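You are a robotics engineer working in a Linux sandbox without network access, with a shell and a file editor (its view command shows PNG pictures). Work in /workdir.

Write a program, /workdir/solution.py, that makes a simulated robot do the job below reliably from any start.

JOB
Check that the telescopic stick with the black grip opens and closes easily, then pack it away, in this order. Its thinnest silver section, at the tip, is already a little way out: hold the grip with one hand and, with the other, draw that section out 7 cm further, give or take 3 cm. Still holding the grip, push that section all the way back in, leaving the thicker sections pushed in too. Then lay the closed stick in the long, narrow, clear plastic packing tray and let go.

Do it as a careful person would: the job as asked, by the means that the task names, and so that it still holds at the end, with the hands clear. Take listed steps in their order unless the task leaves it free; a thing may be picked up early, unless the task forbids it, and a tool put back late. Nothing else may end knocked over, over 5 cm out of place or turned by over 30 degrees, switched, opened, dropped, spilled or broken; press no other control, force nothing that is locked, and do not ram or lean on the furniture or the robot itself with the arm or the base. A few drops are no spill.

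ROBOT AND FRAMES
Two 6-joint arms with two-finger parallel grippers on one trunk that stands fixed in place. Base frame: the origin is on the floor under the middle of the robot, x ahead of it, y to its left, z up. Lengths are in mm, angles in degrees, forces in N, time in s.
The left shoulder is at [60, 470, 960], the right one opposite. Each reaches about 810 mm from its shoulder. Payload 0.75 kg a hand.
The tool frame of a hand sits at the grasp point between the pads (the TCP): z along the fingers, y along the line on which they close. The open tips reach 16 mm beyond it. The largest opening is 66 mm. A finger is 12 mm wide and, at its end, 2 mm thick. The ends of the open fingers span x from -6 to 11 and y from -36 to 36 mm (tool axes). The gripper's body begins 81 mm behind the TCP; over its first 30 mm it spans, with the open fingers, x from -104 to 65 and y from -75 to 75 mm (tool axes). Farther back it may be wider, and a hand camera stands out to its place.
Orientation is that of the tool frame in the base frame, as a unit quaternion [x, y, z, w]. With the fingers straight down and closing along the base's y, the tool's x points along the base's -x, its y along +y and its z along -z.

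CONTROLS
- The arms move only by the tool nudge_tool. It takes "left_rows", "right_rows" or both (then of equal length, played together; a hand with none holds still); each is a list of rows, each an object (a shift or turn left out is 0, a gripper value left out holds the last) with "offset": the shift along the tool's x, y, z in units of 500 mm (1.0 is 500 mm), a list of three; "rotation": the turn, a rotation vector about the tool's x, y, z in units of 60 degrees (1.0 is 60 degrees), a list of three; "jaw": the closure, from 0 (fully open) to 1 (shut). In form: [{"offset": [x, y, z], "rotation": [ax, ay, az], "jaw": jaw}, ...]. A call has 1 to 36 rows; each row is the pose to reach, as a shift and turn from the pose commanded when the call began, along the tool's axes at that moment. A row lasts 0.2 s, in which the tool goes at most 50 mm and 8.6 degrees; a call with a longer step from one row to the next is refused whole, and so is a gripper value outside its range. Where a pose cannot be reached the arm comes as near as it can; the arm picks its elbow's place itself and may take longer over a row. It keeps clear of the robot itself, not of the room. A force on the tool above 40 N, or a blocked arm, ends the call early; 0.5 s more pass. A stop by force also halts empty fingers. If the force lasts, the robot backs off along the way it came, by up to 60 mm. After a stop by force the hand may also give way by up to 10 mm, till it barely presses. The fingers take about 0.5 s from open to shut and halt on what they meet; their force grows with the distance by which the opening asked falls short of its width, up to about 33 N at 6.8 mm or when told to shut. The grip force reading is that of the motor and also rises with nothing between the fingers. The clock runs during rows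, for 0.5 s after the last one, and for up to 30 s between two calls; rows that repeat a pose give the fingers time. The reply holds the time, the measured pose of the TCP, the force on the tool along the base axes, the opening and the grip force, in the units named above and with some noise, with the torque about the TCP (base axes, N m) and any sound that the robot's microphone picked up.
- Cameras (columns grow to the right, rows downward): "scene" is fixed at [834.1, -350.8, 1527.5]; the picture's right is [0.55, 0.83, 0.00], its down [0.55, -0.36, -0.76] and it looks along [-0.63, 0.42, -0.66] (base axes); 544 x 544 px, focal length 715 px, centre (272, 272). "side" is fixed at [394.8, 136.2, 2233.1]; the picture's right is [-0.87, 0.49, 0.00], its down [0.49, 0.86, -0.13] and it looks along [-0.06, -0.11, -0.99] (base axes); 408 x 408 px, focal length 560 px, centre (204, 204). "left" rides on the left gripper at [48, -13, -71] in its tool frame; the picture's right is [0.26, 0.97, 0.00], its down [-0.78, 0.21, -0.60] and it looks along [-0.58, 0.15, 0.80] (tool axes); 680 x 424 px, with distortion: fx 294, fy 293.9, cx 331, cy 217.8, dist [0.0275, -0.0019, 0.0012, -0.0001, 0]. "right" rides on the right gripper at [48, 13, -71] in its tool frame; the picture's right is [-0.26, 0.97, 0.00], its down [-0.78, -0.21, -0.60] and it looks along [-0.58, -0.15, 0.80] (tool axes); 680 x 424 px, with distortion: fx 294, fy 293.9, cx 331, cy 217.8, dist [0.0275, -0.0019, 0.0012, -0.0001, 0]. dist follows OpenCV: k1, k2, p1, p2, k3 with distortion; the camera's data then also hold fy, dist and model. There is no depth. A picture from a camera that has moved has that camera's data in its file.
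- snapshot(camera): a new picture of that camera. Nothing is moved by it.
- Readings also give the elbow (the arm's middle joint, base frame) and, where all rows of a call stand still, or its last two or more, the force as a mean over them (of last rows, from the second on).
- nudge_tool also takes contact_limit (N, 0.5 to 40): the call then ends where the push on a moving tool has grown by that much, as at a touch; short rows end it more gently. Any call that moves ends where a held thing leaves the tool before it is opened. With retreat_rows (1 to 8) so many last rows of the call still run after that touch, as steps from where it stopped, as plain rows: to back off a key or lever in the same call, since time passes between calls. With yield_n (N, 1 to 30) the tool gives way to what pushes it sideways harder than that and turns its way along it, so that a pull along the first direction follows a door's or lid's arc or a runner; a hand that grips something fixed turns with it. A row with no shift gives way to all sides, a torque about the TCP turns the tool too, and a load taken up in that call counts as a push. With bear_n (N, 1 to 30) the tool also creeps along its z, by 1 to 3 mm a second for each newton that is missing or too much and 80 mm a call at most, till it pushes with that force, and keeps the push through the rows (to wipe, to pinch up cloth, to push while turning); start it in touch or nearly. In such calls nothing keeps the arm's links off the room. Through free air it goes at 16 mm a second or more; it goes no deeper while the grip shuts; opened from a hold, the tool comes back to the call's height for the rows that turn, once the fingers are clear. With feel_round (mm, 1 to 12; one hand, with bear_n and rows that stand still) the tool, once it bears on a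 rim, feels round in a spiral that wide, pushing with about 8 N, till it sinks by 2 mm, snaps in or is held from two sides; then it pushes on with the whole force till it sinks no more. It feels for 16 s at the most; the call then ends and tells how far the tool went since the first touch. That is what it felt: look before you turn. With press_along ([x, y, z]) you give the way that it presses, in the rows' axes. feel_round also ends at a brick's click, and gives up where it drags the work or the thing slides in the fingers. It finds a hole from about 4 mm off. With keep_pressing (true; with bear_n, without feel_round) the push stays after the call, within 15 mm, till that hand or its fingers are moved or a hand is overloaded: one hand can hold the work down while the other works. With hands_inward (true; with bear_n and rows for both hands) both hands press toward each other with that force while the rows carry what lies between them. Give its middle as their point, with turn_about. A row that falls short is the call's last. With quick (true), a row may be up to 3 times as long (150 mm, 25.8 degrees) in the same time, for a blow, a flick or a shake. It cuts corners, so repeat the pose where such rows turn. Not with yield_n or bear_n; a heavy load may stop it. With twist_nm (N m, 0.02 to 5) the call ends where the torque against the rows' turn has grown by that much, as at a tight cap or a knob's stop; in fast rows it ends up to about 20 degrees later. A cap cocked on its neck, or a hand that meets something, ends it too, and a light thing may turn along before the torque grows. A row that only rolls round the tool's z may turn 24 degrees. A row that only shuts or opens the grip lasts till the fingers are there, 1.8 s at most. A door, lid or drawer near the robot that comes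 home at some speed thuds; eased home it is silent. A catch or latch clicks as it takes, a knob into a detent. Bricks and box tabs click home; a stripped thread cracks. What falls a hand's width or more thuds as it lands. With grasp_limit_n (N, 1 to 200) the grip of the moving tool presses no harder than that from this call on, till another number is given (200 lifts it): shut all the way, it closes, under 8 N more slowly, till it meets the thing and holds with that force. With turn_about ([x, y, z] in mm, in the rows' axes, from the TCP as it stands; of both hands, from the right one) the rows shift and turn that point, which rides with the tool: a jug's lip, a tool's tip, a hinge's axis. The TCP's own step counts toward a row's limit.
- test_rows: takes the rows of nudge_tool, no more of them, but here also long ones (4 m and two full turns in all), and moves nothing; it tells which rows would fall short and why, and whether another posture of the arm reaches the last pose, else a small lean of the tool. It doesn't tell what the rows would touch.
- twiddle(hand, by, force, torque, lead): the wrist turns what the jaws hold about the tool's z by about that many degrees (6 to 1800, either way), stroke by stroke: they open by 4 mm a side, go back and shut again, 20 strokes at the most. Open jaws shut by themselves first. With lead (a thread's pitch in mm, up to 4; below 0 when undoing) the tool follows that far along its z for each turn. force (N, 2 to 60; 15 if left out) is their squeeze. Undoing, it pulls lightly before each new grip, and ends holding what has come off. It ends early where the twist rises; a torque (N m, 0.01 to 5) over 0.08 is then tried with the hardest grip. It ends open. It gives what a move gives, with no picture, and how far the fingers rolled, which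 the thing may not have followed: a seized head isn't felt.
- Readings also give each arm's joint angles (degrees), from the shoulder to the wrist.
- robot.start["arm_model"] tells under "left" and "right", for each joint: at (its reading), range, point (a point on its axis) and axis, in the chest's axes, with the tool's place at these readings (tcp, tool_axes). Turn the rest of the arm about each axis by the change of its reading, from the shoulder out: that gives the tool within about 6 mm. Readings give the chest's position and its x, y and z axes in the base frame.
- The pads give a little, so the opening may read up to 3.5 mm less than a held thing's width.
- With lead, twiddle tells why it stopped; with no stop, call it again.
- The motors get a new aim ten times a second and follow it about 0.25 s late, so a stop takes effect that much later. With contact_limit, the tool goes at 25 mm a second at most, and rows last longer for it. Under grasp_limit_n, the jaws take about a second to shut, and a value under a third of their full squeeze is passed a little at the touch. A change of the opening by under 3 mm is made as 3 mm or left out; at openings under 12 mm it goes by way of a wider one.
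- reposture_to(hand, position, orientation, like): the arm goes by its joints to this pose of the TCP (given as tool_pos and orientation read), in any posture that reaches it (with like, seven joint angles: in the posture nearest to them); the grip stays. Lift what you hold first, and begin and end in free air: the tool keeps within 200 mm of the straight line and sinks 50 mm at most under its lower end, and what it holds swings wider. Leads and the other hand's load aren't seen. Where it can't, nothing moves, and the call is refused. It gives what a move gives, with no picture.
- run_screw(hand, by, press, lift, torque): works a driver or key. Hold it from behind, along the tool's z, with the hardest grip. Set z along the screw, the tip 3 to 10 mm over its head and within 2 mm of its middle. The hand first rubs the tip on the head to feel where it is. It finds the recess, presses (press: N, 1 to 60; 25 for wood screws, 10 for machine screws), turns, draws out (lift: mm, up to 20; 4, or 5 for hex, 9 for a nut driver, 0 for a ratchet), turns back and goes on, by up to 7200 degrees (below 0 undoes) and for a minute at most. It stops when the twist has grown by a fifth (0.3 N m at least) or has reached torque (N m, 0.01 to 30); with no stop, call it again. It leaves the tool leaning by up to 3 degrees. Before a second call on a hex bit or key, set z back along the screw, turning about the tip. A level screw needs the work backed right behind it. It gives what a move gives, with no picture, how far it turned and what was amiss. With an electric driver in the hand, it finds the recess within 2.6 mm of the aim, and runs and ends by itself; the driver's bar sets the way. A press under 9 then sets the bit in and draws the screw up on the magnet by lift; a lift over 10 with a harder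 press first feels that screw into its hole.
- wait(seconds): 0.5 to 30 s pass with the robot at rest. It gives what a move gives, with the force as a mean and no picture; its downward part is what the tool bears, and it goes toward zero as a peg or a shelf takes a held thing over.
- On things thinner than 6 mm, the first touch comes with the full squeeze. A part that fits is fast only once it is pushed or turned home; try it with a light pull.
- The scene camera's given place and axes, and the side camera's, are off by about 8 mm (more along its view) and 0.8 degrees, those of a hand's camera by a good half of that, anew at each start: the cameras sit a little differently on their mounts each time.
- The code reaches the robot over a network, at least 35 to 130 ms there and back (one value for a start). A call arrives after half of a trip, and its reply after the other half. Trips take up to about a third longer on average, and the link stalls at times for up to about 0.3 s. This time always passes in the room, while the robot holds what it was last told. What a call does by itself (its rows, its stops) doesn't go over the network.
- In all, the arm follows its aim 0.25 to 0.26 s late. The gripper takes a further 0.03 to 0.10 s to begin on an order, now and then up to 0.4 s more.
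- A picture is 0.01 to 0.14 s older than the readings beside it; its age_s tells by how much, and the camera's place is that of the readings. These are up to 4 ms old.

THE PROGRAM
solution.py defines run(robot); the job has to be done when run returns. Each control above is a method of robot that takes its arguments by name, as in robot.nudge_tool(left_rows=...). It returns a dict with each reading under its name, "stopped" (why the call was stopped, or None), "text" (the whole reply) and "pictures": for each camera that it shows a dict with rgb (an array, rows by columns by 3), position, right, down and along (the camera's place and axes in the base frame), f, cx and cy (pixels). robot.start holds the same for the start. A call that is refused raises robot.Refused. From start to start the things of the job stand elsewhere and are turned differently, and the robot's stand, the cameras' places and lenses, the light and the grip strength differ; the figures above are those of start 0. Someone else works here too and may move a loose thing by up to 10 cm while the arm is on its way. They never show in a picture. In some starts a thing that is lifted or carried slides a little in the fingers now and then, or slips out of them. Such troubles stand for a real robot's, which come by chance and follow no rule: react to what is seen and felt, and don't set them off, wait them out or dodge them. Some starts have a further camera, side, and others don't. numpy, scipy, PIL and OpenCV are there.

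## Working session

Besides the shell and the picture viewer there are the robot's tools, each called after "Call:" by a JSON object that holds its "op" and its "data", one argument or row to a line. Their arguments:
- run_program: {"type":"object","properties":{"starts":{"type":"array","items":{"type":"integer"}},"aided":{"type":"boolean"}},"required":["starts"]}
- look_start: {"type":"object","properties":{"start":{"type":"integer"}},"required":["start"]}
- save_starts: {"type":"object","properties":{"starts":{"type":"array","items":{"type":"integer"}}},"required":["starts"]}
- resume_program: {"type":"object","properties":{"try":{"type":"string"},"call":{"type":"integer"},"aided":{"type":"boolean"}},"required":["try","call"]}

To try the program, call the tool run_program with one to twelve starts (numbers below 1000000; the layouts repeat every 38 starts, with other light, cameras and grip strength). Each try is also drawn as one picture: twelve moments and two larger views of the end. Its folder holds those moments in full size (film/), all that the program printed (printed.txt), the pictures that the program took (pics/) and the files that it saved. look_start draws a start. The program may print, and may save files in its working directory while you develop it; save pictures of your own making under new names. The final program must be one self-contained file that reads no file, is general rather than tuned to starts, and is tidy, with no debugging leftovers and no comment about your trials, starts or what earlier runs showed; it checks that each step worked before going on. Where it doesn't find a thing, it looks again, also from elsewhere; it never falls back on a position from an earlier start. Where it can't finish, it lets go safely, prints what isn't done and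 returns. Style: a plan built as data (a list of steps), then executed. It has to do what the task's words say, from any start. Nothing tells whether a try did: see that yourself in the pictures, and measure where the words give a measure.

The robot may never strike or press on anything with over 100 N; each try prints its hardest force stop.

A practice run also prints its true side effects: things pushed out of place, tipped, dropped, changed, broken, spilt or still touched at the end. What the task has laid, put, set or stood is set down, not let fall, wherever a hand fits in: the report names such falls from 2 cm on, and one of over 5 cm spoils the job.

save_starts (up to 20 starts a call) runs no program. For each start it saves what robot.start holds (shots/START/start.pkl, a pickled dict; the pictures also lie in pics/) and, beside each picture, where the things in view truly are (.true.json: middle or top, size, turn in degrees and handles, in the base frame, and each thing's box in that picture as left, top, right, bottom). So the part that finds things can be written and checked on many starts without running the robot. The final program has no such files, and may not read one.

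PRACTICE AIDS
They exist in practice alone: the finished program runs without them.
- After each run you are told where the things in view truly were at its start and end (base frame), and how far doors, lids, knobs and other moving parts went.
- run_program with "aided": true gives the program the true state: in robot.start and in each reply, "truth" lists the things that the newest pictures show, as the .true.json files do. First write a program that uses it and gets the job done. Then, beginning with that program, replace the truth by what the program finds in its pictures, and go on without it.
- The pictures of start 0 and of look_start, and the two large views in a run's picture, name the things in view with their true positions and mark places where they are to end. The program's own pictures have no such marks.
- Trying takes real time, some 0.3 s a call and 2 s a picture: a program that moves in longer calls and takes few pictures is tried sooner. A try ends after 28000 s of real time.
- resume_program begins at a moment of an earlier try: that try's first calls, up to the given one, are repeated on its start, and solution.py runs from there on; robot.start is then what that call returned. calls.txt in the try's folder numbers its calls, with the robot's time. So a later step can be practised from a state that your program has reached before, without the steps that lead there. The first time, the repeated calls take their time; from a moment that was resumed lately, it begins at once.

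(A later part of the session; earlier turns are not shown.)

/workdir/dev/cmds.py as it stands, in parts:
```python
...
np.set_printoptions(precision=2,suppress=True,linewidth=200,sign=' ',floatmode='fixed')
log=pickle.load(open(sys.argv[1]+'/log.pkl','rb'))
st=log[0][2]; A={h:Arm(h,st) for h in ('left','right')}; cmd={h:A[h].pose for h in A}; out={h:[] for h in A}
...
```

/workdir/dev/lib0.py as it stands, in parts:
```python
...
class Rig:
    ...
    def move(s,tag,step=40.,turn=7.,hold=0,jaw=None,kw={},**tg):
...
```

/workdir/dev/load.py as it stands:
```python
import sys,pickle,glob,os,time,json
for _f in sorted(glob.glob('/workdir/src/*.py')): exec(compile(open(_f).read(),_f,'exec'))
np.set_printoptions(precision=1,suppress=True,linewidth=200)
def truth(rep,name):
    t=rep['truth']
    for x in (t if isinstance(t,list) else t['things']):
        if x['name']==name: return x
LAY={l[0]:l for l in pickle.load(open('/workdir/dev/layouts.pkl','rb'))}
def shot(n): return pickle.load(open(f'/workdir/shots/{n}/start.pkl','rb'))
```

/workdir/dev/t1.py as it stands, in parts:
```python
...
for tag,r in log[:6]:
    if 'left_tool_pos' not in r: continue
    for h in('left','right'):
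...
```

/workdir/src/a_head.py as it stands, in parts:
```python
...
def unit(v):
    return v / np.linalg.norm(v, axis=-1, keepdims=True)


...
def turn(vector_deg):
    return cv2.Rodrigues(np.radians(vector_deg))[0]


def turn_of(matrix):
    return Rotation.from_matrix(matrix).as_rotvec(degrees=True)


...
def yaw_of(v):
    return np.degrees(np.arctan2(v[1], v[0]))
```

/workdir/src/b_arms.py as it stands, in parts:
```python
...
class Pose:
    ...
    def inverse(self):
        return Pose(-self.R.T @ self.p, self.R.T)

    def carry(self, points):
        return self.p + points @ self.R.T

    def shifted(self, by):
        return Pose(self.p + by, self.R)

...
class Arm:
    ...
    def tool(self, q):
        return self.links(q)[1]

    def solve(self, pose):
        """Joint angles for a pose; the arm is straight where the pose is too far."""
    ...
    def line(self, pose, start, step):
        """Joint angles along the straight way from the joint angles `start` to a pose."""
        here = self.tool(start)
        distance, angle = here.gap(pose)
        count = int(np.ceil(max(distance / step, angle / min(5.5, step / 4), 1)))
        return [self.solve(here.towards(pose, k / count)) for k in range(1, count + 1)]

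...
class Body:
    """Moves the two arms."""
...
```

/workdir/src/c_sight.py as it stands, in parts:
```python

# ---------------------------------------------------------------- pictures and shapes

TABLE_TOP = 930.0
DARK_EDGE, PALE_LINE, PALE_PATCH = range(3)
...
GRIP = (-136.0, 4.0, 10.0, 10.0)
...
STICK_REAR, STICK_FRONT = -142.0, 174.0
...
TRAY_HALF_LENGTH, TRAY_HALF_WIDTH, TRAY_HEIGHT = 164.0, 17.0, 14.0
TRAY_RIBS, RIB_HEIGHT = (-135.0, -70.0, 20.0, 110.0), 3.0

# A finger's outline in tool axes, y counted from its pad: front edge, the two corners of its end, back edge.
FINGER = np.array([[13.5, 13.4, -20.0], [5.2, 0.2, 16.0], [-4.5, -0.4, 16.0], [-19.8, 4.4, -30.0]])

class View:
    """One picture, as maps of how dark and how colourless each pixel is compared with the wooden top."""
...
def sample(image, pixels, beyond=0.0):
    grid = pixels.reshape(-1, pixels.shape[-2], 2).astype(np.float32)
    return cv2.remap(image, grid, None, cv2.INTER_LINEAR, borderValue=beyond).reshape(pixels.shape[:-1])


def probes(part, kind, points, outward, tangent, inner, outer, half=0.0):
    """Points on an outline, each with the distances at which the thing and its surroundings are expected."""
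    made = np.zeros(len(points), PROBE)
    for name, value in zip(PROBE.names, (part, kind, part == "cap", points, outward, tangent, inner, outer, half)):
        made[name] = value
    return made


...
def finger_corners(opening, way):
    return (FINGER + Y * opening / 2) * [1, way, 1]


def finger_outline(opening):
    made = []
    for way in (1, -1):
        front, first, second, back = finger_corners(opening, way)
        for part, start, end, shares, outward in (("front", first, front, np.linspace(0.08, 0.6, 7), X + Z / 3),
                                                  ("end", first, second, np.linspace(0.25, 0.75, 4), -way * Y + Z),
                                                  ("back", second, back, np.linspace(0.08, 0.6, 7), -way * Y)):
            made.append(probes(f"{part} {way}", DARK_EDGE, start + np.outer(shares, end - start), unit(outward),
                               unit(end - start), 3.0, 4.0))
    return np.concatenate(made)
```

View /tmp/m.png

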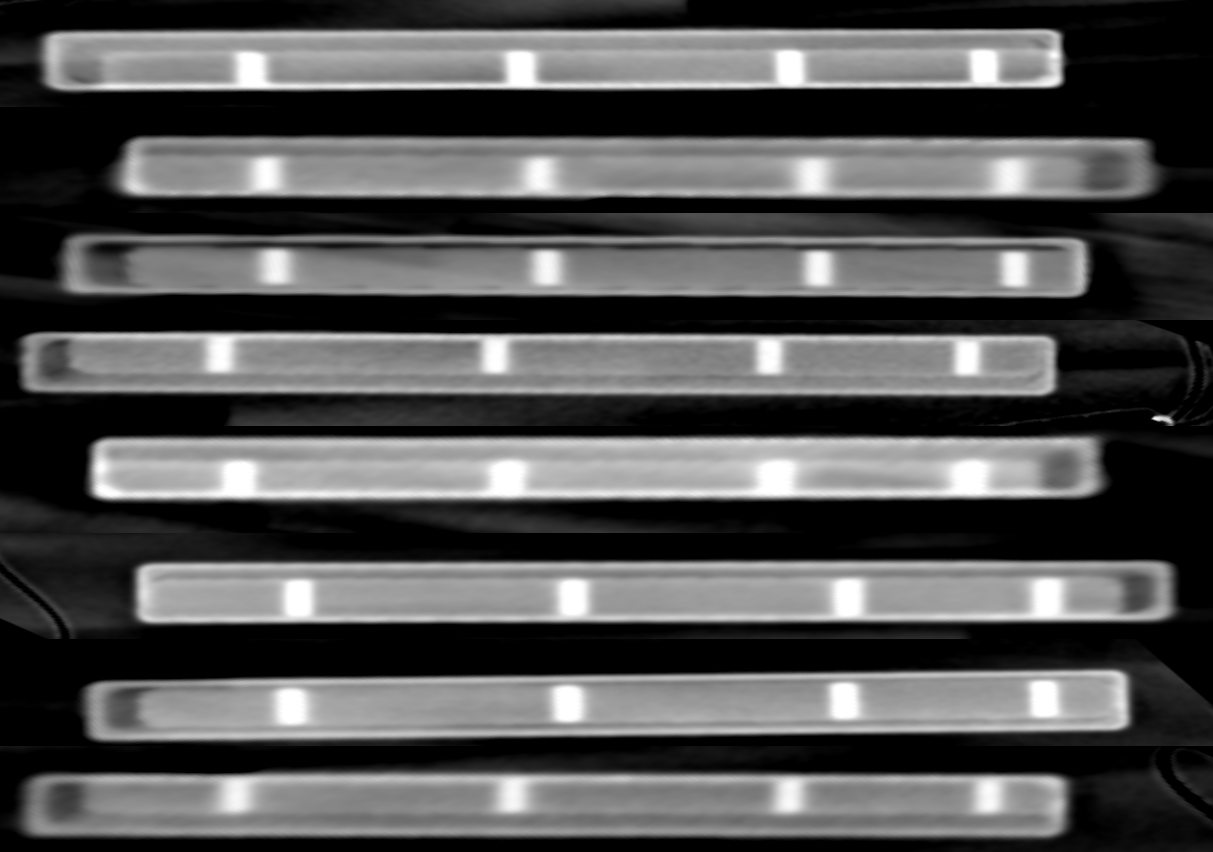

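```bash
cd /workdir && sed -i 's/TRAY_RIBS, RIB_HEIGHT = (-135.0, -70.0, 20.0, 110.0), 3.0/TRAY_RIBS, RIB_HEIGHT = (-110.0, -20.0, 70.0, 135.0), 3.0/' src/c_sight.py && cat > src/d_belief.py <<'E'


# ---------------------------------------------------------------- fitting shapes to pictures

@dataclass(eq=False)
class Thing:
    """Something with a known outline. Its anchor is a pose on the table, or in the hand of its holder."""
    name: str
    outline: callable
    height: float = 0.0
    anchor: Pose = None
    holder: Arm = None


@dataclass
class Match:
    """How well an outline lies on a picture: for each part, the probes in sight and those that met an edge."""
    state: np.ndarray
    spread: np.ndarray
    surprise: float
    contrast: float
    parts: dict

    def found(self, *parts):
        return sum(met for part, (met, _) in self.parts.items() if part in parts or not parts)

    def share(self, *parts):
        return self.found(*parts) / max(1, sum(n for part, (_, n) in self.parts.items() if part in parts or not parts))

    @property
    def good(self):
        return self.found() >= 10 and self.share() > 0.6 and self.contrast > 0.2 and self.surprise < 5.5


class Tracing:
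    """An outline laid on a picture: where its probes fall, and how they move with each of seven unknowns."""

    def __init__(self, view, maps, outline, model, at):
        self.maps, self.at = maps, at
        pose, out = model(at)
        self.probes = p = outline(pose.inverse().p, out)
        points = p["point"] + np.array([0 * p["outward"], -p["inner"][:, None] * p["outward"],
                                        p["outer"][:, None] * p["outward"], 0.5 * p["tangent"]])

        def pixels(unknowns):
            pose, out = model(unknowns)
            return view.pixels(pose.carry(points + np.outer(p["slides"] * out, X)))

        self.pixels = pixels(at)
        self.slopes = np.stack([(pixels(at + 0.01 * e) - self.pixels) / 0.01 for e in np.eye(len(at))], -1)
        edge, _, outside, ahead = self.pixels
        normal = unit((ahead - edge) @ [[0, 1], [-1, 0]] + 1e-9)
        reach = (normal * (outside - edge)).sum(1)
        self.normal, self.scale = normal * np.sign(reach)[:, None], np.abs(reach) / p["outer"]
        self.across = np.einsum("ni,nik->nk", self.normal, self.slopes[0])
        self.is_dark = p["kind"] == DARK_EDGE
        self.in_frame = np.isfinite(sample(maps[0], edge, np.nan))

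    def read(self, pixels):
        """The map that each probe goes by, at pixels shaped (..., probe, 2); NaN where something is in the way."""
        return np.where(self.is_dark, *(sample(m, pixels, np.nan) for m in self.maps))

    def contrast(self, guesses):
        """Inside less outside, for each guess of the unknowns and each probe."""
        inside, outside = (self.read(self.pixels[k] + np.einsum("nik,gk->gni", self.slopes[k], guesses - self.at))
                           for k in (1, 2))
        return inside - outside

    def edges(self, reach):
        """For each probe: the offset in pixels of the best edge within reach (or NaN), and whether it is in sight."""
        offsets = np.arange(-reach - 0.5, reach + 0.6, 0.5)
        flank = np.where(self.is_dark, 1.0, 1.5 * self.probes["half"] * self.scale + 1.6)

        def along(shift):
            return self.read(self.pixels[0] + (offsets[:, None] + shift * flank)[..., None] * self.normal)

        before, after = along(-1), along(1)
        answer = np.where(self.is_dark, before - after, (along(-0.3) + along(0.3) - before - after) / 2)
        low, mid, high = answer[:-2], answer[1:-1], answer[2:]
        peak = (mid >= low) & (mid > high) & (mid > np.where(self.is_dark, 0.1, 0.04))
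        best = np.where(peak, mid * np.exp(-0.7 * (offsets[1:-1, None] / reach) ** 2), 0).argmax(0)
        low, mid, high, peak = (a[best, np.arange(len(best))] for a in (low, mid, high, peak))
        offset = offsets[1:-1][best] + 0.25 * (low - high) / np.minimum(low - 2 * mid + high, -1e-6)
        behind = np.maximum(*(sample(self.maps[0], self.pixels[k], np.nan) * use for k, use in ((2, 1), (0, ~self.is_dark))))
        in_sight = np.isfinite(answer[len(answer) // 2]) & (behind < 0.6) & (self.probes["kind"] != PALE_PATCH)
        return np.where(peak & in_sight, offset, np.nan), in_sight


def fit_outline(view, maps, outline, model, count):
    """Find the unknowns (each of unit spread) that lay an outline on a picture: by chance first, then by its edges."""
    dice = np.random.default_rng(0)
    kept = np.zeros((1, count))
    for stride, guesses in ((300, 2500), (5, 1000), (3, 700), (2, 500), (1.2, 400), (0.7, 400)):
        tracing = Tracing(view, maps, outline, model, kept[0])
        moves = (tracing.across / np.maximum(tracing.scale, 0.5)[:, None])[tracing.in_frame]
        stiffness = np.eye(count) * (0.7 if stride > 10 else 2) + moves.T @ moves / (max(len(moves), 1) * (stride / 2) ** 2)
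        steps = dice.standard_normal((guesses, count)) @ np.linalg.inv(np.linalg.cholesky(stiffness))
        tried = np.vstack([kept, kept[dice.integers(len(kept), size=guesses)] + steps])
        score = np.nan_to_num(tracing.contrast(tried)).mean(1) - 0.004 * (tried ** 2).sum(1)
        kept = tried[np.argsort(-score)[:25]]
    unknowns = kept[0]
    for reach in (7, 5, 3, 2.5, 2.5):
        tracing = Tracing(view, maps, outline, model, unknowns)
        offset, in_sight = tracing.edges(reach)
        met = np.isfinite(offset)
        slopes, offset, step = tracing.across[met], offset[met], np.zeros(count)
        for _ in range(4):
            weight = 1 / (1 + ((offset - slopes @ step) / (reach / 3)) ** 2) / 1.2 ** 2
            stiffness = np.eye(count) + slopes.T @ (weight[:, None] * slopes)
            step = np.linalg.solve(stiffness, slopes.T @ (weight * offset) - unknowns)
        unknowns = unknowns + step
    met[met] = np.abs(offset - slopes @ step) < np.maximum(1.3, 0.6 * tracing.scale[met])
    names = tracing.probes["part"]
    parts = {str(part): (int(met[names == part].sum()), int(in_sight[names == part].sum())) for part in np.unique(names)}
    contrast = np.nan_to_num(tracing.contrast(unknowns[None])[0])[in_sight].sum() / max(1, in_sight.sum())
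    return unknowns, np.linalg.inv(stiffness), contrast, parts


def search_table(view, thing, eye, count=3):
    """The likeliest poses of a thing lying on the table, from a picture redrawn as if seen from above."""
    cell, half = 3.0, 76
    xs, ys = np.arange(150, 900, cell), np.arange(-520, 560, cell)
    grid = np.stack([*np.meshgrid(xs, ys), np.full((len(ys), len(xs)), TABLE_TOP + 10)], -1)
    pixels = view.pixels(eye.inverse().carry(grid))
    maps = [cv2.GaussianBlur(sample(m, pixels), (0, 0), 0.8) for m in (view.dark, view.pale)]
    p = thing.outline(1000 * Z, 30.0)
    points = p["point"] + np.outer(p["slides"] * 30.0, X)
    best, best_yaw = np.full(grid.shape[:2], -1.0), np.zeros(grid.shape[:2])
    for yaw in np.arange(0, 360, 3.0):
        stencils = np.zeros((2, 2 * half + 1, 2 * half + 1), np.float32)
        for way, distance in ((1, -p["inner"]), (-1, p["outer"] + 2)):
            spots = np.round((points + distance[:, None] * p["outward"]) @ turn(Z * yaw).T / cell).astype(int) + half
            np.add.at(stencils, ((p["kind"] != DARK_EDGE).astype(int), spots[:, 1], spots[:, 0]), way / len(p))
        score = sum(cv2.filter2D(m, -1, s, borderType=cv2.BORDER_CONSTANT) for m, s in zip(maps, stencils) if s.any())
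        best_yaw, best = np.where(score > best, yaw, best_yaw), np.maximum(score, best)
    poses = []
    for _ in range(count):
        row, column = np.unravel_index(best.argmax(), best.shape)
        poses.append(Pose(np.array([xs[column], ys[row], TABLE_TOP + thing.height]), turn(Z * best_yaw[row, column])))
        best[np.hypot(grid[..., 0] - xs[column], grid[..., 1] - ys[row]) < 45] = -1
    return poses


# ---------------------------------------------------------------- what is known of the scene

UPRIGHT = Pose(np.zeros(3), np.diag([-1.0, 1, -1]))


class Belief:
    """A Kalman filter over the two things, the cameras' true places and the errors of the arms' readings.

    A thing has six numbers beside its anchor: along, across, up, yaw, dip, and how far its tip section is out.
    """
    FIXED_CAMERA, HAND_CAMERA = (6, 6, 9, 0.6, 0.6, 0.6), (4.5, 4.5, 4.5, 0.5, 0.5, 0.5)
    ARM = (1.0, 1.2, 1.5, 2.0, 2.0, 3.0, 3.0, 3.0, 3.0)

    def __init__(self, body, readings):
        self.arms = {arm.name: arm for arm in body.arms}
        spreads = {"stick": np.zeros(6), "tray": np.zeros(6), "scene": self.FIXED_CAMERA, "side": self.FIXED_CAMERA,
                   "left": self.ARM, "right": self.ARM, "left eye": self.HAND_CAMERA, "right eye": self.HAND_CAMERA}
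        ends = np.cumsum([len(s) for s in spreads.values()])
        self.part = {name: slice(end - len(s), end) for (name, s), end in zip(spreads.items(), ends)}
        self.state, self.spread = np.zeros(ends[-1]), np.diag(np.concatenate(list(spreads.values())) ** 2)
        self.stick, self.tray = Thing("stick", stick_outline, GRIP[2]), Thing("tray", tray_outline)
        self.mounts = {name: arm.pose.inverse() @ View(name, readings["pictures"][name]).given
                       for name, arm in self.arms.items()}
        self.last_joints = {name: arm.joints for name, arm in self.arms.items()}

    def hand(self, arm, state=None):
        """Where a hand truly is."""
        error = (self.state if state is None else state)[self.part[arm.name]]
        return arm.tool(arm.joints + error[:6]).shifted(error[6:])

    def reading_for(self, arm, pose):
        """What an arm will read when its hand truly is at a pose."""
        here, true = arm.pose, self.hand(arm)
        return Pose(pose.p + here.p - true.p, pose.R @ true.R.T @ here.R)

    def eye(self, view, state=None):
        state = self.state if state is None else state
        arm = self.arms.get(view.name)
        error = state[self.part[view.name + " eye" if arm else view.name]]
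        given = self.hand(arm, state) @ self.mounts[view.name] if arm else view.given
        return given @ Pose(error[:3], turn(error[3:]))

    def place(self, thing, state=None):
        state = self.state if state is None else state
        anchor = self.hand(thing.holder, state) @ thing.anchor if thing.holder else thing.anchor
        if thing.name not in self.part:
            return anchor
        along, across, up, yaw, dip, _ = state[self.part[thing.name]]
        axes = turn(Z * yaw) @ turn(Y * dip)
        return anchor @ Pose(np.array([0, across, up]) + along * axes[:, 0], axes)

    def out(self, state=None):
        return (self.state if state is None else state)[self.part["stick"]][5]

    def put(self, thing, anchor, values, spreads, holder=None):
        """Start afresh with a thing."""
        part = self.part[thing.name]
        thing.anchor, thing.holder = anchor, holder
        self.state[part], self.spread[part], self.spread[:, part] = values, 0, 0
        self.loosen(thing.name, spreads)

    def loosen(self, name, spreads):
        self.spread[self.part[name], self.part[name]] += np.diag(np.square(spreads, dtype=float))

    def allow_for_travel(self):
        """The arms' errors change as they move."""
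        for name, arm in self.arms.items():
            travel = np.linalg.norm(arm.joints - self.last_joints[name])
            self.loosen(name, np.array(self.ARM) * min(0.08 + 0.04 * np.sqrt(travel), 0.5))
            self.last_joints[name] = arm.joints

    def maps(self, view, thing):
        """The picture's maps, with NaN where fingers or the stick are in front of the thing."""
        from_world, hulls = self.eye(view).inverse(), []
        if thing.name in self.part:
            for arm in self.arms.values():
                hulls += [self.hand(arm).carry(finger_hull(arm.width, way)) for way in (1, -1)]
        if thing is self.tray and self.stick.anchor is not None:
            ring = np.array([11 * turn(X * angle) @ Y for angle in range(0, 360, 45)])
            stations = np.linspace(STICK_REAR, STICK_FRONT + self.out(), 9)
            hulls += [self.place(self.stick).carry(np.vstack([ring + a * X, ring + b * X])) for a, b in zip(stations, stations[1:])]
        mask = np.zeros(view.dark.shape, np.uint8)
        for hull in map(from_world.carry, hulls):
            if np.sum(hull[:, 2] > 5) >= 3:
                cv2.fillConvexPoly(mask, cv2.convexHull(view.pixels(hull[hull[:, 2] > 5]).astype(np.int32)), 1)
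        mask = cv2.dilate(mask, np.ones((5, 5), np.uint8)) > 0
        return [np.where(mask, np.float32("nan"), m) for m in (view.dark, view.pale)]

    def match(self, view, thing):
        """Fit a thing to a picture, within what the belief allows."""
        def seen(state):
            return self.eye(view, state).inverse() @ self.place(thing, state), self.out(state) * (thing is self.stick)

        def as_numbers(pose, out):
            return np.r_[pose.p, 2 * turn_of(pose.R @ expected.R.T), out]

        expected, out = seen(self.state)
        slopes = np.array([as_numbers(*seen(self.state + 0.01 * e)) - as_numbers(expected, out)
                           for e in np.eye(len(self.state))]).T / 0.01
        variances, axes = np.linalg.eigh(slopes @ self.spread @ slopes.T)
        basis = self.spread @ slopes.T @ axes[:, variances > 1e-4] / np.sqrt(variances[variances > 1e-4])
        unknowns, left_over, contrast, parts = fit_outline(view, self.maps(view, thing), thing.outline,
                                                           lambda u: seen(self.state + basis @ u), basis.shape[1])
        return Match(self.state + basis @ unknowns, self.spread - basis @ (np.eye(len(unknowns)) - left_over) @ basis.T,
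                     np.linalg.norm(unknowns), contrast, parts)

    def observe(self, view, thing):
        match = self.match(view, thing)
        if match.good:
            self.state, self.spread = match.state.copy(), match.spread.copy()
        return match

    def observe_fingers(self, view):
        """The fingers in a hand's own picture tell how its camera sits."""
        arm = self.arms[view.name]
        return self.observe(view, Thing("fingers", lambda eye, out: finger_outline(arm.width), 0, Pose(np.zeros(3), np.eye(3)), arm))
E
python3 - <<'E'
s=open('/workdir/src/c_sight.py').read()
s=s.replace('''def finger_outline(opening):''','''def finger_hull(opening, way):
    root = np.array([[28.0, 4, -42], [28, 34, -42], [-34, 8, -70], [-34, 34, -70]])
    return np.vstack([finger_corners(opening, way), (root + Y * opening / 2) * [1, way, 1]])


def finger_outline(opening):''')
open('/workdir/src/c_sight.py','w').write(s)
E
cat >> dev/load.py <<'E'
class Fake:
    def __init__(s,st): s.start=st
def setup(st):
    b=Body(Fake(st)); return b,Belief(b,st)
def draw(bel,view,rgb,things,state=None,sc=2,mask=False):
    im=cv2.resize(np.ascontiguousarray(rgb[...,::-1]),None,fx=sc,fy=sc,interpolation=cv2.INTER_CUBIC)
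    for th in things:
        st=bel.state if state is None else state
        rel=bel.eye(view,st).inverse()@bel.place(th,st); out=bel.out(st)*(th is bel.stick)
        maps=bel.maps(view,th)
        if mask: m=cv2.resize(np.isnan(maps[0]).astype(np.uint8),None,fx=sc,fy=sc,interpolation=0)>0; im[m]=im[m]*.7+np.array([60,0,0])
        t=Tracing(view,maps,th.outline,lambda u:(rel,out),np.zeros(1)); off,vis=t.edges(2.5)
        for p,n,o,v in zip(t.pixels[0],t.normal,off,vis):
            if abs(p).max()>3000: continue
            c=(0,255,0) if abs(o)<1.3 else (0,0,255) if v else (255,255,0); tg=np.array([n[1],-n[0]])*1.5
            cv2.line(im,tuple((((p-tg+.5)*sc-.5)*16).astype(int)),tuple((((p+tg+.5)*sc-.5)*16).astype(int)),c,1,cv2.LINE_AA,4)
    return im
def sheet(ims,cols,out='/tmp/m.png'):
    w=max(i.shape[1] for i in ims);h=max(i.shape[0] for i in ims); M=np.zeros((h*-(-len(ims)//cols),w*cols,3),np.uint8)
    for k,i in enumerate(ims): M[k//cols*h:][:i.shape[0],k%cols*w:][:,:i.shape[1]]=i
    cv2.imwrite(out,M)
def show(m): return f"{'OK ' if m.good else 'BAD'} sh{m.share():.2f} c{m.contrast:.2f} s{m.surprise:.1f} "+' '.join(f'{k}:{a}/{n}' for k,(a,n) in m.parts.items() if n)
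def fingers(arm): return Thing("fingers", lambda eye, out: finger_outline(arm.width), 0, Pose(np.zeros(3), np.eye(3)), arm)
def replay(run):
    """yields (index, body, belief, view, rgb, reply) for each snapshot"""
    log=pickle.load(open(run+'/log.pkl','rb')); b,bel=setup(log[0][-1])
    for i,e in enumerate(log[1:],1):
        r=e[-1]
        if 'left_tool_pos' in r:
            for a in b.arms: a.read(r)
        for c,p in r.get('pictures',{}).items(): yield i,b,bel,View(c,p),p['rgb'],r
E
cat > /tmp/t.py <<'E'
exec(open('/workdir/dev/load.py').read())
ims=[]
for run in sorted(glob.glob('runs/008*'))[:2]:
    for i,b,bel,v,rgb,r in replay(run):
        t=time.time(); m=bel.observe_fingers(v); a=bel.arms[v.name]; print(run,v.name,a.width,show(m),bel.state[bel.part[v.name+' eye']],round(time.time()-t,2))
        if a.width>60 or a.width<25: ims.append(draw(bel,v,rgb,[fingers(a)],m.state)[150:650,250:1100])
sheet(ims[:4],2)
E
python3 /tmp/t.py
```

```text
runs/008_start11 left 65.9 OK  sh1.00 c0.71 s2.6 back -1:7/7 back 1:7/7 end -1:4/4 end 1:4/4 front -1:7/7 front 1:7/7 [-9.2 -0.8  7.2  0.  -0.1 -0.2] 0.04
runs/008_start11 right 65.9 OK  sh1.00 c0.70 s2.8 back -1:7/7 back 1:7/7 end -1:4/4 end 1:4/4 front -1:7/7 front 1:7/7 [ 4.2  1.2 11.3 -0.3  0.1 -0.1] 0.04
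runs/008_start11 left 50.0 OK  sh1.00 c0.61 s0.5 back -1:7/7 back 1:7/7 end -1:4/4 end 1:4/4 front -1:7/7 front 1:7/7 [-9.3 -0.8  7.2  0.  -0.1 -0.2] 0.04
runs/008_start11 right 50.0 OK  sh1.00 c0.67 s0.7 back -1:7/7 back 1:7/7 end -1:4/4 end 1:4/4 front -1:7/7 front 1:7/7 [ 4.1  1.2 11.3 -0.3  0.2 -0.1] 0.04
runs/008_start11 left 34.0 OK  sh0.97 c0.55 s0.7 back -1:6/7 back 1:7/7 end -1:2/2 end 1:4/4 front -1:6/6 front 1:7/7 [-9.  -0.7  7.1  0.1 -0.3 -0.3] 0.04
runs/008_start11 right 34.0 OK  sh1.00 c0.67 s0.8 back -1:7/7 back 1:7/7 end -1:4/4 end 1:4/4 front -1:7/7 front 1:7/7 [ 3.8  1.3 11.3 -0.3  0.4 -0. ] 0.04
runs/008_start11 left 20.0 OK  sh0.69 c0.67 s0.3 back -1:0/6 back 1:7/7 end -1:0/1 end 1:4/4 front -1:0/1 front 1:7/7 [-9.1 -0.6  7.2  0.1 -0.2 -0.3] 0.04
runs/008_start11 right 20.0 OK  sh0.97 c0.62 s0.7 back -1:7/7 back 1:7/7 end -1:4/4 end 1:4/4 front -1:7/7 front 1:6/7 [ 3.6  1.3 11.2 -0.3  0.5 -0. ] 0.04
runs/008_start20 left 66.0 BAD sh0.47 c0.63 s2.9 back -1:7/7 back 1:7/7 end -1:0/4 end 1:0/4 front -1:0/7 front 1:3/7 [0. 0. 0. 0. 0. 0.] 0.04
runs/008_start20 right 66.0 BAD sh0.58 c0.74 s1.4 back -1:7/7 back 1:7/7 end -1:3/4 end 1:4/4 front -1:0/7 front 1:0/7 [0. 0. 0. 0. 0. 0.] 0.04
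runs/008_start20 left 50.1 BAD sh0.43 c0.61 s1.3 back -1:6/6 back 1:7/7 end -1:0/4 end 1:0/4 front -1:0/7 front 1:2/7 [0. 0. 0. 0. 0. 0.] 0.04
runs/008_start20 right 50.1 OK  sh1.00 c0.75 s1.5 back -1:7/7 back 1:7/7 end -1:4/4 end 1:4/4 front -1:7/7 front 1:7/7 [ 2.7 -3.  -4.1  0.1  0.   0.3] 0.04
runs/008_start20 left 34.1 OK  sh0.86 c0.57 s2.1 back -1:5/7 back 1:7/7 end -1:1/4 end 1:4/4 front -1:6/6 front 1:7/7 [-0.5  0.4 -9.4  0.1 -0.   0.2] 0.04
runs/008_start20 right 34.1 OK  sh1.00 c0.71 s0.4 back -1:7/7 back 1:7/7 end -1:4/4 end 1:4/4 front -1:7/7 front 1:7/7 [ 2.7 -2.9 -4.1  0.1  0.1  0.4] 0.04
runs/008_start20 left 20.0 OK  sh0.86 c0.60 s1.7 back -1:4/7 back 1:7/7 end -1:2/4 end 1:4/4 front -1:7/7 front 1:7/7 [-0.8  0.7 -9.6  0.2  0.   0. ] 0.04
runs/008_start20 right 20.0 OK  sh0.89 c0.73 s0.8 back -1:7/7 back 1:7/7 end -1:4/4 end 1:4/4 front -1:7/7 front 1:3/7 [ 2.4 -2.8 -4.   0.1  0.2  0.4] 0.04
```

View /tmp/m.png

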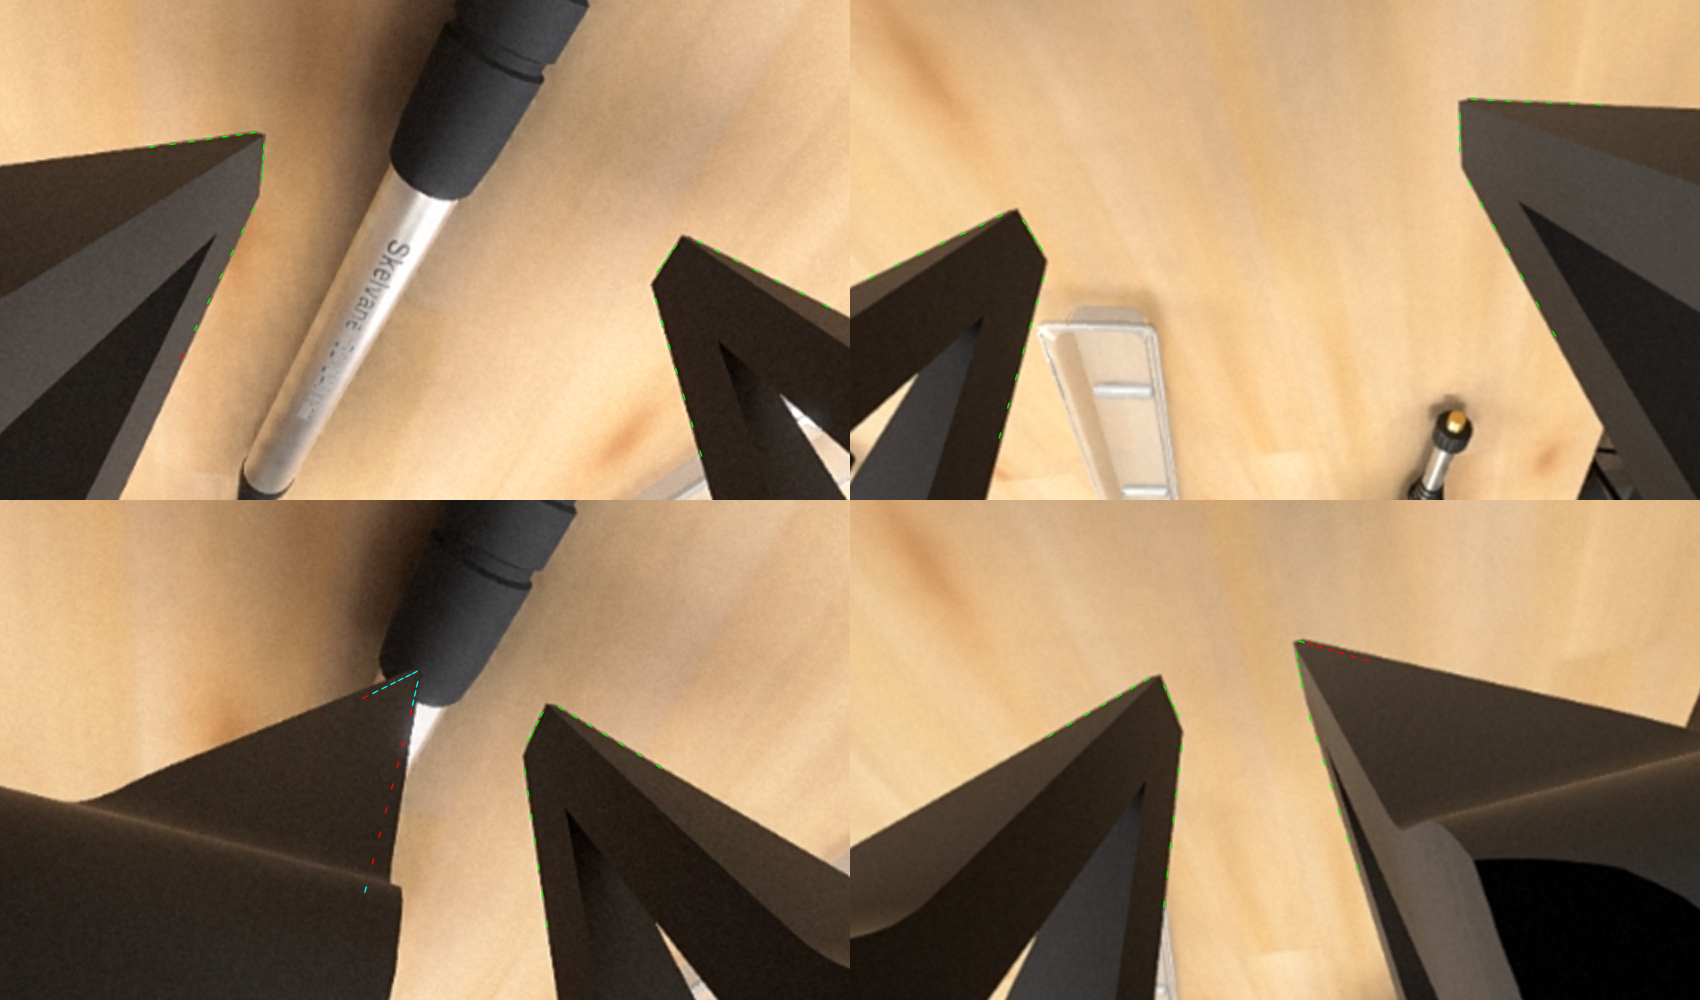

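```bash
cd /workdir && python3 - <<'E'
s=open('src/d_belief.py').read()
s=s.replace('''        inside, outside = (self.read(self.pixels[k] + np.einsum("nik,gk->gni", self.slopes[k], guesses - self.at))
                           for k in (1, 2))
        return inside - outside
''','''        edge, inside, outside = self.pixels[:3, None] + np.moveaxis(self.slopes[:3] @ (guesses - self.at).T, -1, 1)
        close = np.where(self.probes["kind"] == PALE_PATCH, 1.0, np.clip(0.4 / self.scale, 0.35, 1))[:, None]
        return sum(np.nan_to_num(self.read(edge + share * (inside - edge)) - self.read(edge + share * (outside - edge)))
                   for share in (1.0, close)) / 2
''')
s=s.replace("np.nan_to_num(tracing.contrast(tried)).mean(1)","tracing.contrast(tried).mean(1)").replace("np.nan_to_num(tracing.contrast(unknowns[None])[0])[in_sight]","tracing.contrast(unknowns[None])[0, in_sight]")
s=s.replace("(4.5, 4.5, 4.5, 0.5, 0.5, 0.5)","(5, 5, 8, 0.5, 0.5, 0.5)").replace("np.abs(reach) / p[\"outer\"]","np.abs(reach) / p[\"outer\"] + 1e-3")
open('src/d_belief.py','w').write(s)
E
cat > /tmp/t.py <<'E'
exec(open('/workdir/dev/load.py').read())
from scipy.optimize import least_squares
for it in range(2):
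  data=[]; cams=[]
  for run in sorted(glob.glob('runs/008*')):
    for i,b,bel,v,rgb,r in replay(run):
        a=bel.arms[v.name]
        if a.width<45: continue
        m=bel.observe_fingers(v)
        if it==1 and a.width>60: print(run,v.name,a.width,show(m)[:22],bel.state[bel.part[v.name+' eye']])
        if not m.good: print('bad',run,v.name,show(m)); continue
        th=fingers(a); rel=bel.eye(v).inverse()@bel.place(th); t=Tracing(v,bel.maps(v,th),th.outline,lambda u:(rel,0),np.zeros(1)); off,vis=t.edges(3)
        if (run,v.name) not in cams: cams.append((run,v.name))
        data.append((v,cams.index((run,v.name)),bel.mounts[v.name],a.width,t.pixels[0]+off[:,None]*t.normal,t.normal,bel.state[bel.part[v.name+' eye']].copy()))
  x0=np.zeros((len(cams),6))
  for d in data: x0[d[1]]=d[-1]
  F0=FINGER.copy()
  def res(x):
    FINGER[:,:2]=x[:8].reshape(4,2); e=x[8:].reshape(-1,6); out=[]
    for v,k,mount,w,obs,n,_ in data:
        px=v.pixels((mount@Pose(e[k,:3],turn(e[k,3:]))).inverse().carry(finger_outline(w)['point'])); out.append(np.nan_to_num(((px-obs)*n).sum(1)))
    return np.r_[np.concatenate(out),0.5*(e/[5,5,8,.5,.5,.5]).ravel(),(x[2]+x[4])/3]
  r=least_squares(res,np.r_[F0[:,:2].ravel(),x0.ravel()],loss='soft_l1',f_scale=.5); res(r.x); print(FINGER.round(2).tolist(),np.std(r.fun),r.x[8:].reshape(-1,6).mean(0),r.x[8:].reshape(-1,6).std(0))
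E
python3 /tmp/t.py
```

```text
[[12.61, 17.29, -20.0], [5.67, 0.32, 16.0], [-4.5, 0.14, 16.0], [-19.99, 4.29, -30.0]] 0.25317157628396075 [-0.4  1.7 -0.   0.1  0.1  0. ] [3.6 2.4 8.3 0.2 0.2 0.3]
runs/008_start11 left 65.9 OK  sh1.00 c0.67 s2.0  [-9.2 -0.9  6.4  0.1 -0.1  0. ]
runs/008_start11 right 65.9 OK  sh1.00 c0.67 s1.7  [ 4.   1.4 10.6 -0.1  0.2 -0.2]
runs/008_start20 left 66.0 OK  sh1.00 c0.59 s2.1  [ -1.5   1.2 -16.2   0.1   0.1  -0.2]
runs/008_start20 right 66.0 OK  sh1.00 c0.72 s1.1  [ 2.7 -3.6 -5.1 -0.1  0.1  0.1]
runs/008_start23 left 66.0 OK  sh1.00 c0.66 s1.9  [-0.9  0.3 11.9  0.1  0.1 -0.6]
runs/008_start23 right 66.0 OK  sh1.00 c0.70 s1.8  [  1.7   1.4 -14.   -0.1  -0.    0.1]
runs/008_start25 left 66.1 OK  sh1.00 c0.64 s0.8  [-1.6  3.1  0.5  0.1 -0.1  0.2]
runs/008_start25 right 66.1 OK  sh1.00 c0.71 s1.0  [-1.   3.2  4.9 -0.1 -0.1 -0. ]
runs/008_start30 left 66.0 OK  sh1.00 c0.63 s1.2  [-1.9  5.6 -0.2 -0.1  0.1 -0.1]
runs/008_start30 right 66.0 OK  sh1.00 c0.69 s1.1  [ 1.6  2.8 -0.   0.  -0.   0.4]
runs/008_start31 left 66.0 OK  sh1.00 c0.62 s0.7  [-1.7  1.9 -2.5 -0.1  0.1  0.1]
runs/008_start31 right 66.0 OK  sh1.00 c0.64 s1.6  [ 4.9  3.1  4.1  0.1 -0.   0.5]
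[[12.52, 17.53, -20.0], [5.68, 0.3, 16.0], [-4.52, 0.13, 16.0], [-20.03, 4.3, -30.0]] 0.24539954025953578 [-0.4  1.7  0.   0.1  0.1  0. ] [3.6 2.3 8.3 0.2 0.2 0.3]
```

```bash
cd /workdir && python3 - <<'E'
s=open('src/c_sight.py').read()
s=s.replace("[[13.5, 13.4, -20.0], [5.2, 0.2, 16.0], [-4.5, -0.4, 16.0], [-19.8, 4.4, -30.0]]","[[12.5, 17.5, -20.0], [5.7, 0.3, 16.0], [-4.5, 0.1, 16.0], [-20.0, 4.3, -30.0]]")
open('src/c_sight.py','w').write(s)
s=open('src/d_belief.py').read()
s=s.replace("(6, 6, 9, 0.6, 0.6, 0.6), (5, 5, 8, 0.5, 0.5, 0.5)","(8, 8, 16, 0.6, 0.6, 0.6), (4.5, 4.5, 9, 0.45, 0.45, 0.45)")
open('src/d_belief.py','w').write(s)
E
cat > /tmp/t.py <<'E'
exec(open('/workdir/dev/load.py').read())
for n in sorted(LAY):
    st=shot(n); _,S,T,yaw,_=LAY[n]; line=f'{n:2d}'
    for c in ('scene','side'):
        v=View(c,st['pictures'][c])
        for name in ('stick','tray'):
            b,bel=setup(st); th=getattr(bel,name); t=time.time(); cands=search_table(v,th,bel.eye(v)); ms=[]
            for P in cands:
                bel.put(th,P,[0,0,0,0,0,30*(name=='stick')],[8,5,.3,3,.1,10*(name=='stick')]); ms.append((bel.match(v,th),P))
            k=max(range(3),key=lambda k:ms[k][0].found()*ms[k][0].good); m,P=ms[k]; th.anchor=P; pl=bel.place(th,m.state)
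            tp,ty=(S,-79) if name=='stick' else (T,yaw)
            line+=f" | {'OK' if m.good else 'BAD'}{k} {m.found():2d} {m.share():.2f} c{m.contrast:.2f} e{np.linalg.norm((pl.p-tp)[:2]):3.0f} y{(yaw_of(pl.R[:,0])-ty+180)%360-180:4.1f} 2nd{max(x[0].found()*x[0].good for j,x in enumerate(ms) if j!=k):2d}"+(f' o{bel.out(m.state):.0f}' if name=='stick' else '')
    print(line)
print(time.time()-t)
E
python3 /tmp/t.py
```

```text
 0 | OK0 53 0.93 c0.48 e 16 y-22.0 2nd48 o34 | OK0 76 1.00 c0.51 e 13 y-0.2 2nd52 | OK0 56 0.93 c0.47 e 12 y-21.9 2nd56 o36 | OK0 76 1.00 c0.44 e  9 y 0.1 2nd52
 1 | OK0 58 0.97 c0.49 e 11 y-21.2 2nd58 o35 | OK0 76 1.00 c0.50 e  5 y 0.7 2nd52 | OK0 58 0.98 c0.48 e 18 y-21.9 2nd58 o35 | OK0 76 1.00 c0.45 e 15 y 0.2 2nd52
 2 | OK0 59 0.94 c0.52 e 13 y-21.9 2nd59 o35 | OK0 76 1.00 c0.53 e  9 y 0.2 2nd52 | OK0 59 1.00 c0.55 e 10 y-21.8 2nd59 o35 | OK0 76 1.00 c0.49 e  6 y 0.4 2nd52
 4 | OK0 56 0.95 c0.47 e 18 y-22.8 2nd49 o34 | OK0 76 1.00 c0.41 e 12 y-0.6 2nd59 | OK0 59 1.00 c0.47 e  6 y-22.4 2nd59 o35 | OK0 76 1.00 c0.46 e  8 y-0.7 2nd52
 5 | OK0 54 0.92 c0.44 e 18 y-22.3 2nd47 o34 | OK0 76 1.00 c0.49 e 19 y 0.1 2nd52 | OK0 58 0.97 c0.51 e  6 y-22.0 2nd58 o35 | OK0 76 1.00 c0.53 e  1 y 0.3 2nd52
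 6 | OK0 59 1.00 c0.57 e 16 y-21.3 2nd59 o35 | OK2 70 0.92 c0.59 e 50 y 0.3 2nd52 | OK0 56 0.95 c0.44 e  8 y-21.7 2nd55 o35 | OK0 76 1.00 c0.49 e 11 y-0.0 2nd52
 7 | OK0 59 1.00 c0.54 e 20 y-21.9 2nd57 o35 | OK0 76 1.00 c0.49 e 17 y-0.2 2nd51 | OK0 58 0.97 c0.49 e  9 y-21.9 2nd58 o35 | OK0 76 1.00 c0.48 e  6 y-0.2 2nd52
 8 | OK0 57 0.98 c0.51 e  2 y-22.0 2nd57 o36 | OK0 76 1.00 c0.44 e  4 y 0.3 2nd52 | OK0 48 0.96 c0.44 e  9 y-21.8 2nd48 o36 | OK0 76 1.00 c0.42 e  7 y 0.5 2nd46
10 | OK0 58 0.94 c0.51 e 19 y-22.0 2nd57 o35 | OK0 76 1.00 c0.50 e 21 y-0.2 2nd52 | OK0 54 0.90 c0.47 e  9 y-22.1 2nd54 o36 | OK0 76 1.00 c0.43 e 11 y-0.3 2nd54
11 | OK0 59 0.98 c0.54 e  9 y-21.5 2nd59 o35 | OK0 76 1.00 c0.41 e  3 y 0.4 2nd48 | OK0 60 1.00 c0.49 e  6 y-21.9 2nd60 o35 | OK0 76 1.00 c0.45 e  6 y 0.1 2nd55
12 | OK0 56 0.95 c0.45 e 10 y-21.3 2nd56 o32 | OK0 76 1.00 c0.51 e 11 y 0.8 2nd52 | OK0 40 0.75 c0.33 e  3 y-22.3 2nd40 o35 | OK0 74 0.97 c0.41 e  4 y-0.2 2nd74
13 | OK0 59 0.97 c0.49 e  4 y-21.7 2nd59 o35 | OK0 76 1.00 c0.40 e 12 y 0.5 2nd52 | OK0 53 0.88 c0.45 e  7 y-21.6 2nd53 o36 | OK0 76 1.00 c0.38 e  8 y 0.5 2nd52
14 | OK1 60 0.94 c0.55 e 52 y-22.1 2nd59 o38 | OK0 76 1.00 c0.46 e  6 y 0.4 2nd53 | OK1 49 0.92 c0.42 e 34 y-22.2 2nd47 o35 | OK0 76 1.00 c0.49 e  2 y 0.1 2nd53
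16 | OK0 57 0.97 c0.53 e  9 y-21.9 2nd 0 o35 | OK0 76 1.00 c0.50 e  8 y 0.3 2nd52 | OK0 53 0.90 c0.51 e 10 y-21.9 2nd53 o35 | OK0 76 1.00 c0.48 e  7 y 0.2 2nd52
17 | OK0 57 0.95 c0.49 e 33 y-21.7 2nd57 o34 | OK0 76 1.00 c0.53 e 30 y 0.6 2nd52 | OK0 58 0.97 c0.48 e  8 y-22.0 2nd58 o36 | OK0 76 1.00 c0.50 e  7 y 0.3 2nd50
19 | OK1 61 0.95 c0.50 e 52 y-22.6 2nd59 o36 | OK0 76 1.00 c0.48 e  4 y-0.2 2nd 0 | OK0 57 0.95 c0.49 e  6 y-22.0 2nd57 o35 | OK0 76 1.00 c0.45 e  5 y 0.4 2nd52
20 | OK0 59 1.00 c0.53 e 13 y-21.5 2nd59 o34 | OK0 76 1.00 c0.46 e 20 y 0.5 2nd52 | OK0 58 0.97 c0.47 e  4 y-21.8 2nd57 o36 | OK0 76 1.00 c0.49 e  2 y 0.5 2nd48
21 | OK0 58 0.91 c0.45 e  7 y-21.3 2nd58 o33 | OK0 76 1.00 c0.43 e 12 y 0.6 2nd53 | OK0 56 0.95 c0.48 e  4 y-21.8 2nd56 o36 | OK0 76 1.00 c0.47 e 12 y 0.4 2nd52
22 | OK0 59 0.97 c0.51 e 24 y-22.6 2nd59 o35 | OK0 76 1.00 c0.49 e 24 y-0.2 2nd52 | OK0 57 0.95 c0.47 e  5 y-21.9 2nd56 o36 | OK0 76 1.00 c0.48 e  5 y 0.4 2nd52
23 | OK0 56 0.95 c0.50 e  5 y-21.7 2nd56 o35 | OK0 76 1.00 c0.49 e  4 y-0.1 2nd54 | OK0 59 1.00 c0.48 e  5 y-21.8 2nd59 o35 | OK0 76 1.00 c0.46 e  8 y-0.3 2nd55
24 | OK0 58 0.98 c0.51 e 24 y-21.9 2nd 0 o35 | OK0 76 1.00 c0.46 e 19 y 0.5 2nd55 | OK0 56 0.95 c0.45 e  9 y-21.2 2nd56 o35 | OK0 76 1.00 c0.44 e  9 y 0.9 2nd56
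25 | OK0 59 1.00 c0.53 e  5 y-21.8 2nd59 o35 | OK0 76 1.00 c0.55 e  9 y-0.4 2nd52 | OK0 58 0.98 c0.51 e  0 y-22.0 2nd58 o35 | OK0 76 1.00 c0.43 e  5 y-0.4 2nd54
26 | OK1 57 0.90 c0.55 e 23 y-20.9 2nd56 o34 | OK0 52 0.68 c0.38 e 33 y-179.4 2nd52 | OK1 57 0.97 c0.51 e 31 y-22.4 2nd56 o36 | OK0 76 1.00 c0.51 e  8 y-0.8 2nd52
28 | OK1 59 0.92 c0.51 e 65 y-22.8 2nd58 o37 | OK0 76 1.00 c0.52 e 19 y-0.7 2nd63 | OK0 60 1.00 c0.48 e  3 y-21.8 2nd58 o35 | OK0 76 1.00 c0.48 e  2 y-0.1 2nd52
29 | OK0 59 1.00 c0.49 e  7 y-21.9 2nd58 o34 | OK0 76 1.00 c0.46 e 10 y 0.3 2nd52 | OK0 58 0.97 c0.48 e  9 y-21.5 2nd58 o36 | OK0 76 1.00 c0.43 e  7 y 0.5 2nd 0
30 | OK0 58 0.97 c0.49 e 16 y-22.3 2nd58 o35 | OK0 76 1.00 c0.47 e 10 y-0.2 2nd52 | OK0 39 0.81 c0.40 e  7 y-22.2 2nd39 o36 | OK0 76 1.00 c0.46 e  7 y-0.1 2nd50
31 | OK0 57 0.93 c0.46 e 21 y-21.1 2nd49 o35 | OK0 75 0.99 c0.44 e 18 y-0.1 2nd48 | OK0 56 0.89 c0.48 e 11 y-21.9 2nd56 o35 | OK0 76 1.00 c0.43 e  4 y-0.5 2nd52
32 | OK0 55 0.95 c0.46 e 11 y-22.0 2nd47 o34 | OK0 76 1.00 c0.51 e 11 y 0.1 2nd53 | OK0 59 0.98 c0.51 e  6 y-21.7 2nd54 o36 | OK0 76 1.00 c0.46 e  9 y 0.5 2nd53
33 | OK0 56 0.93 c0.47 e  5 y-22.3 2nd17 o35 | OK0 76 1.00 c0.48 e  1 y-0.2 2nd52 | OK0 59 0.98 c0.50 e 13 y-22.3 2nd59 o37 | OK0 76 1.00 c0.46 e 10 y-0.0 2nd57
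34 | OK1 60 0.94 c0.51 e 41 y-22.7 2nd59 o38 | OK0 76 1.00 c0.46 e 12 y-1.2 2nd76 | OK1 48 0.86 c0.46 e 45 y-22.2 2nd47 o37 | OK0 76 1.00 c0.44 e  9 y-0.7 2nd62
35 | OK0 55 0.92 c0.45 e 13 y-21.9 2nd55 o36 | OK0 76 1.00 c0.49 e  9 y-0.2 2nd52 | OK0 54 0.95 c0.46 e  5 y-22.0 2nd52 o33 | OK0 76 1.00 c0.49 e  6 y-0.3 2nd52
36 | OK1 59 0.92 c0.50 e 64 y-21.9 2nd58 o37 | OK0 76 1.00 c0.46 e  6 y 0.1 2nd54 | OK0 58 0.97 c0.49 e 12 y-21.9 2nd52 o36 | OK0 76 1.00 c0.41 e  9 y 0.1 2nd55
37 | OK0 53 0.91 c0.42 e  3 y-22.3 2nd48 o36 | OK0 76 1.00 c0.46 e  1 y-0.0 2nd46 | OK2 49 0.82 c0.41 e 50 y-21.9 2nd48 o36 | OK0 76 1.00 c0.45 e  7 y 0.4 2nd53
39 | OK0 56 0.95 c0.49 e 13 y-22.1 2nd56 o35 | OK0 76 1.00 c0.50 e 15 y-0.2 2nd52 | OK0 48 0.84 c0.46 e  6 y-22.0 2nd33 o35 | OK0 76 1.00 c0.42 e  4 y 0.0 2nd52
0.541290283203125
```

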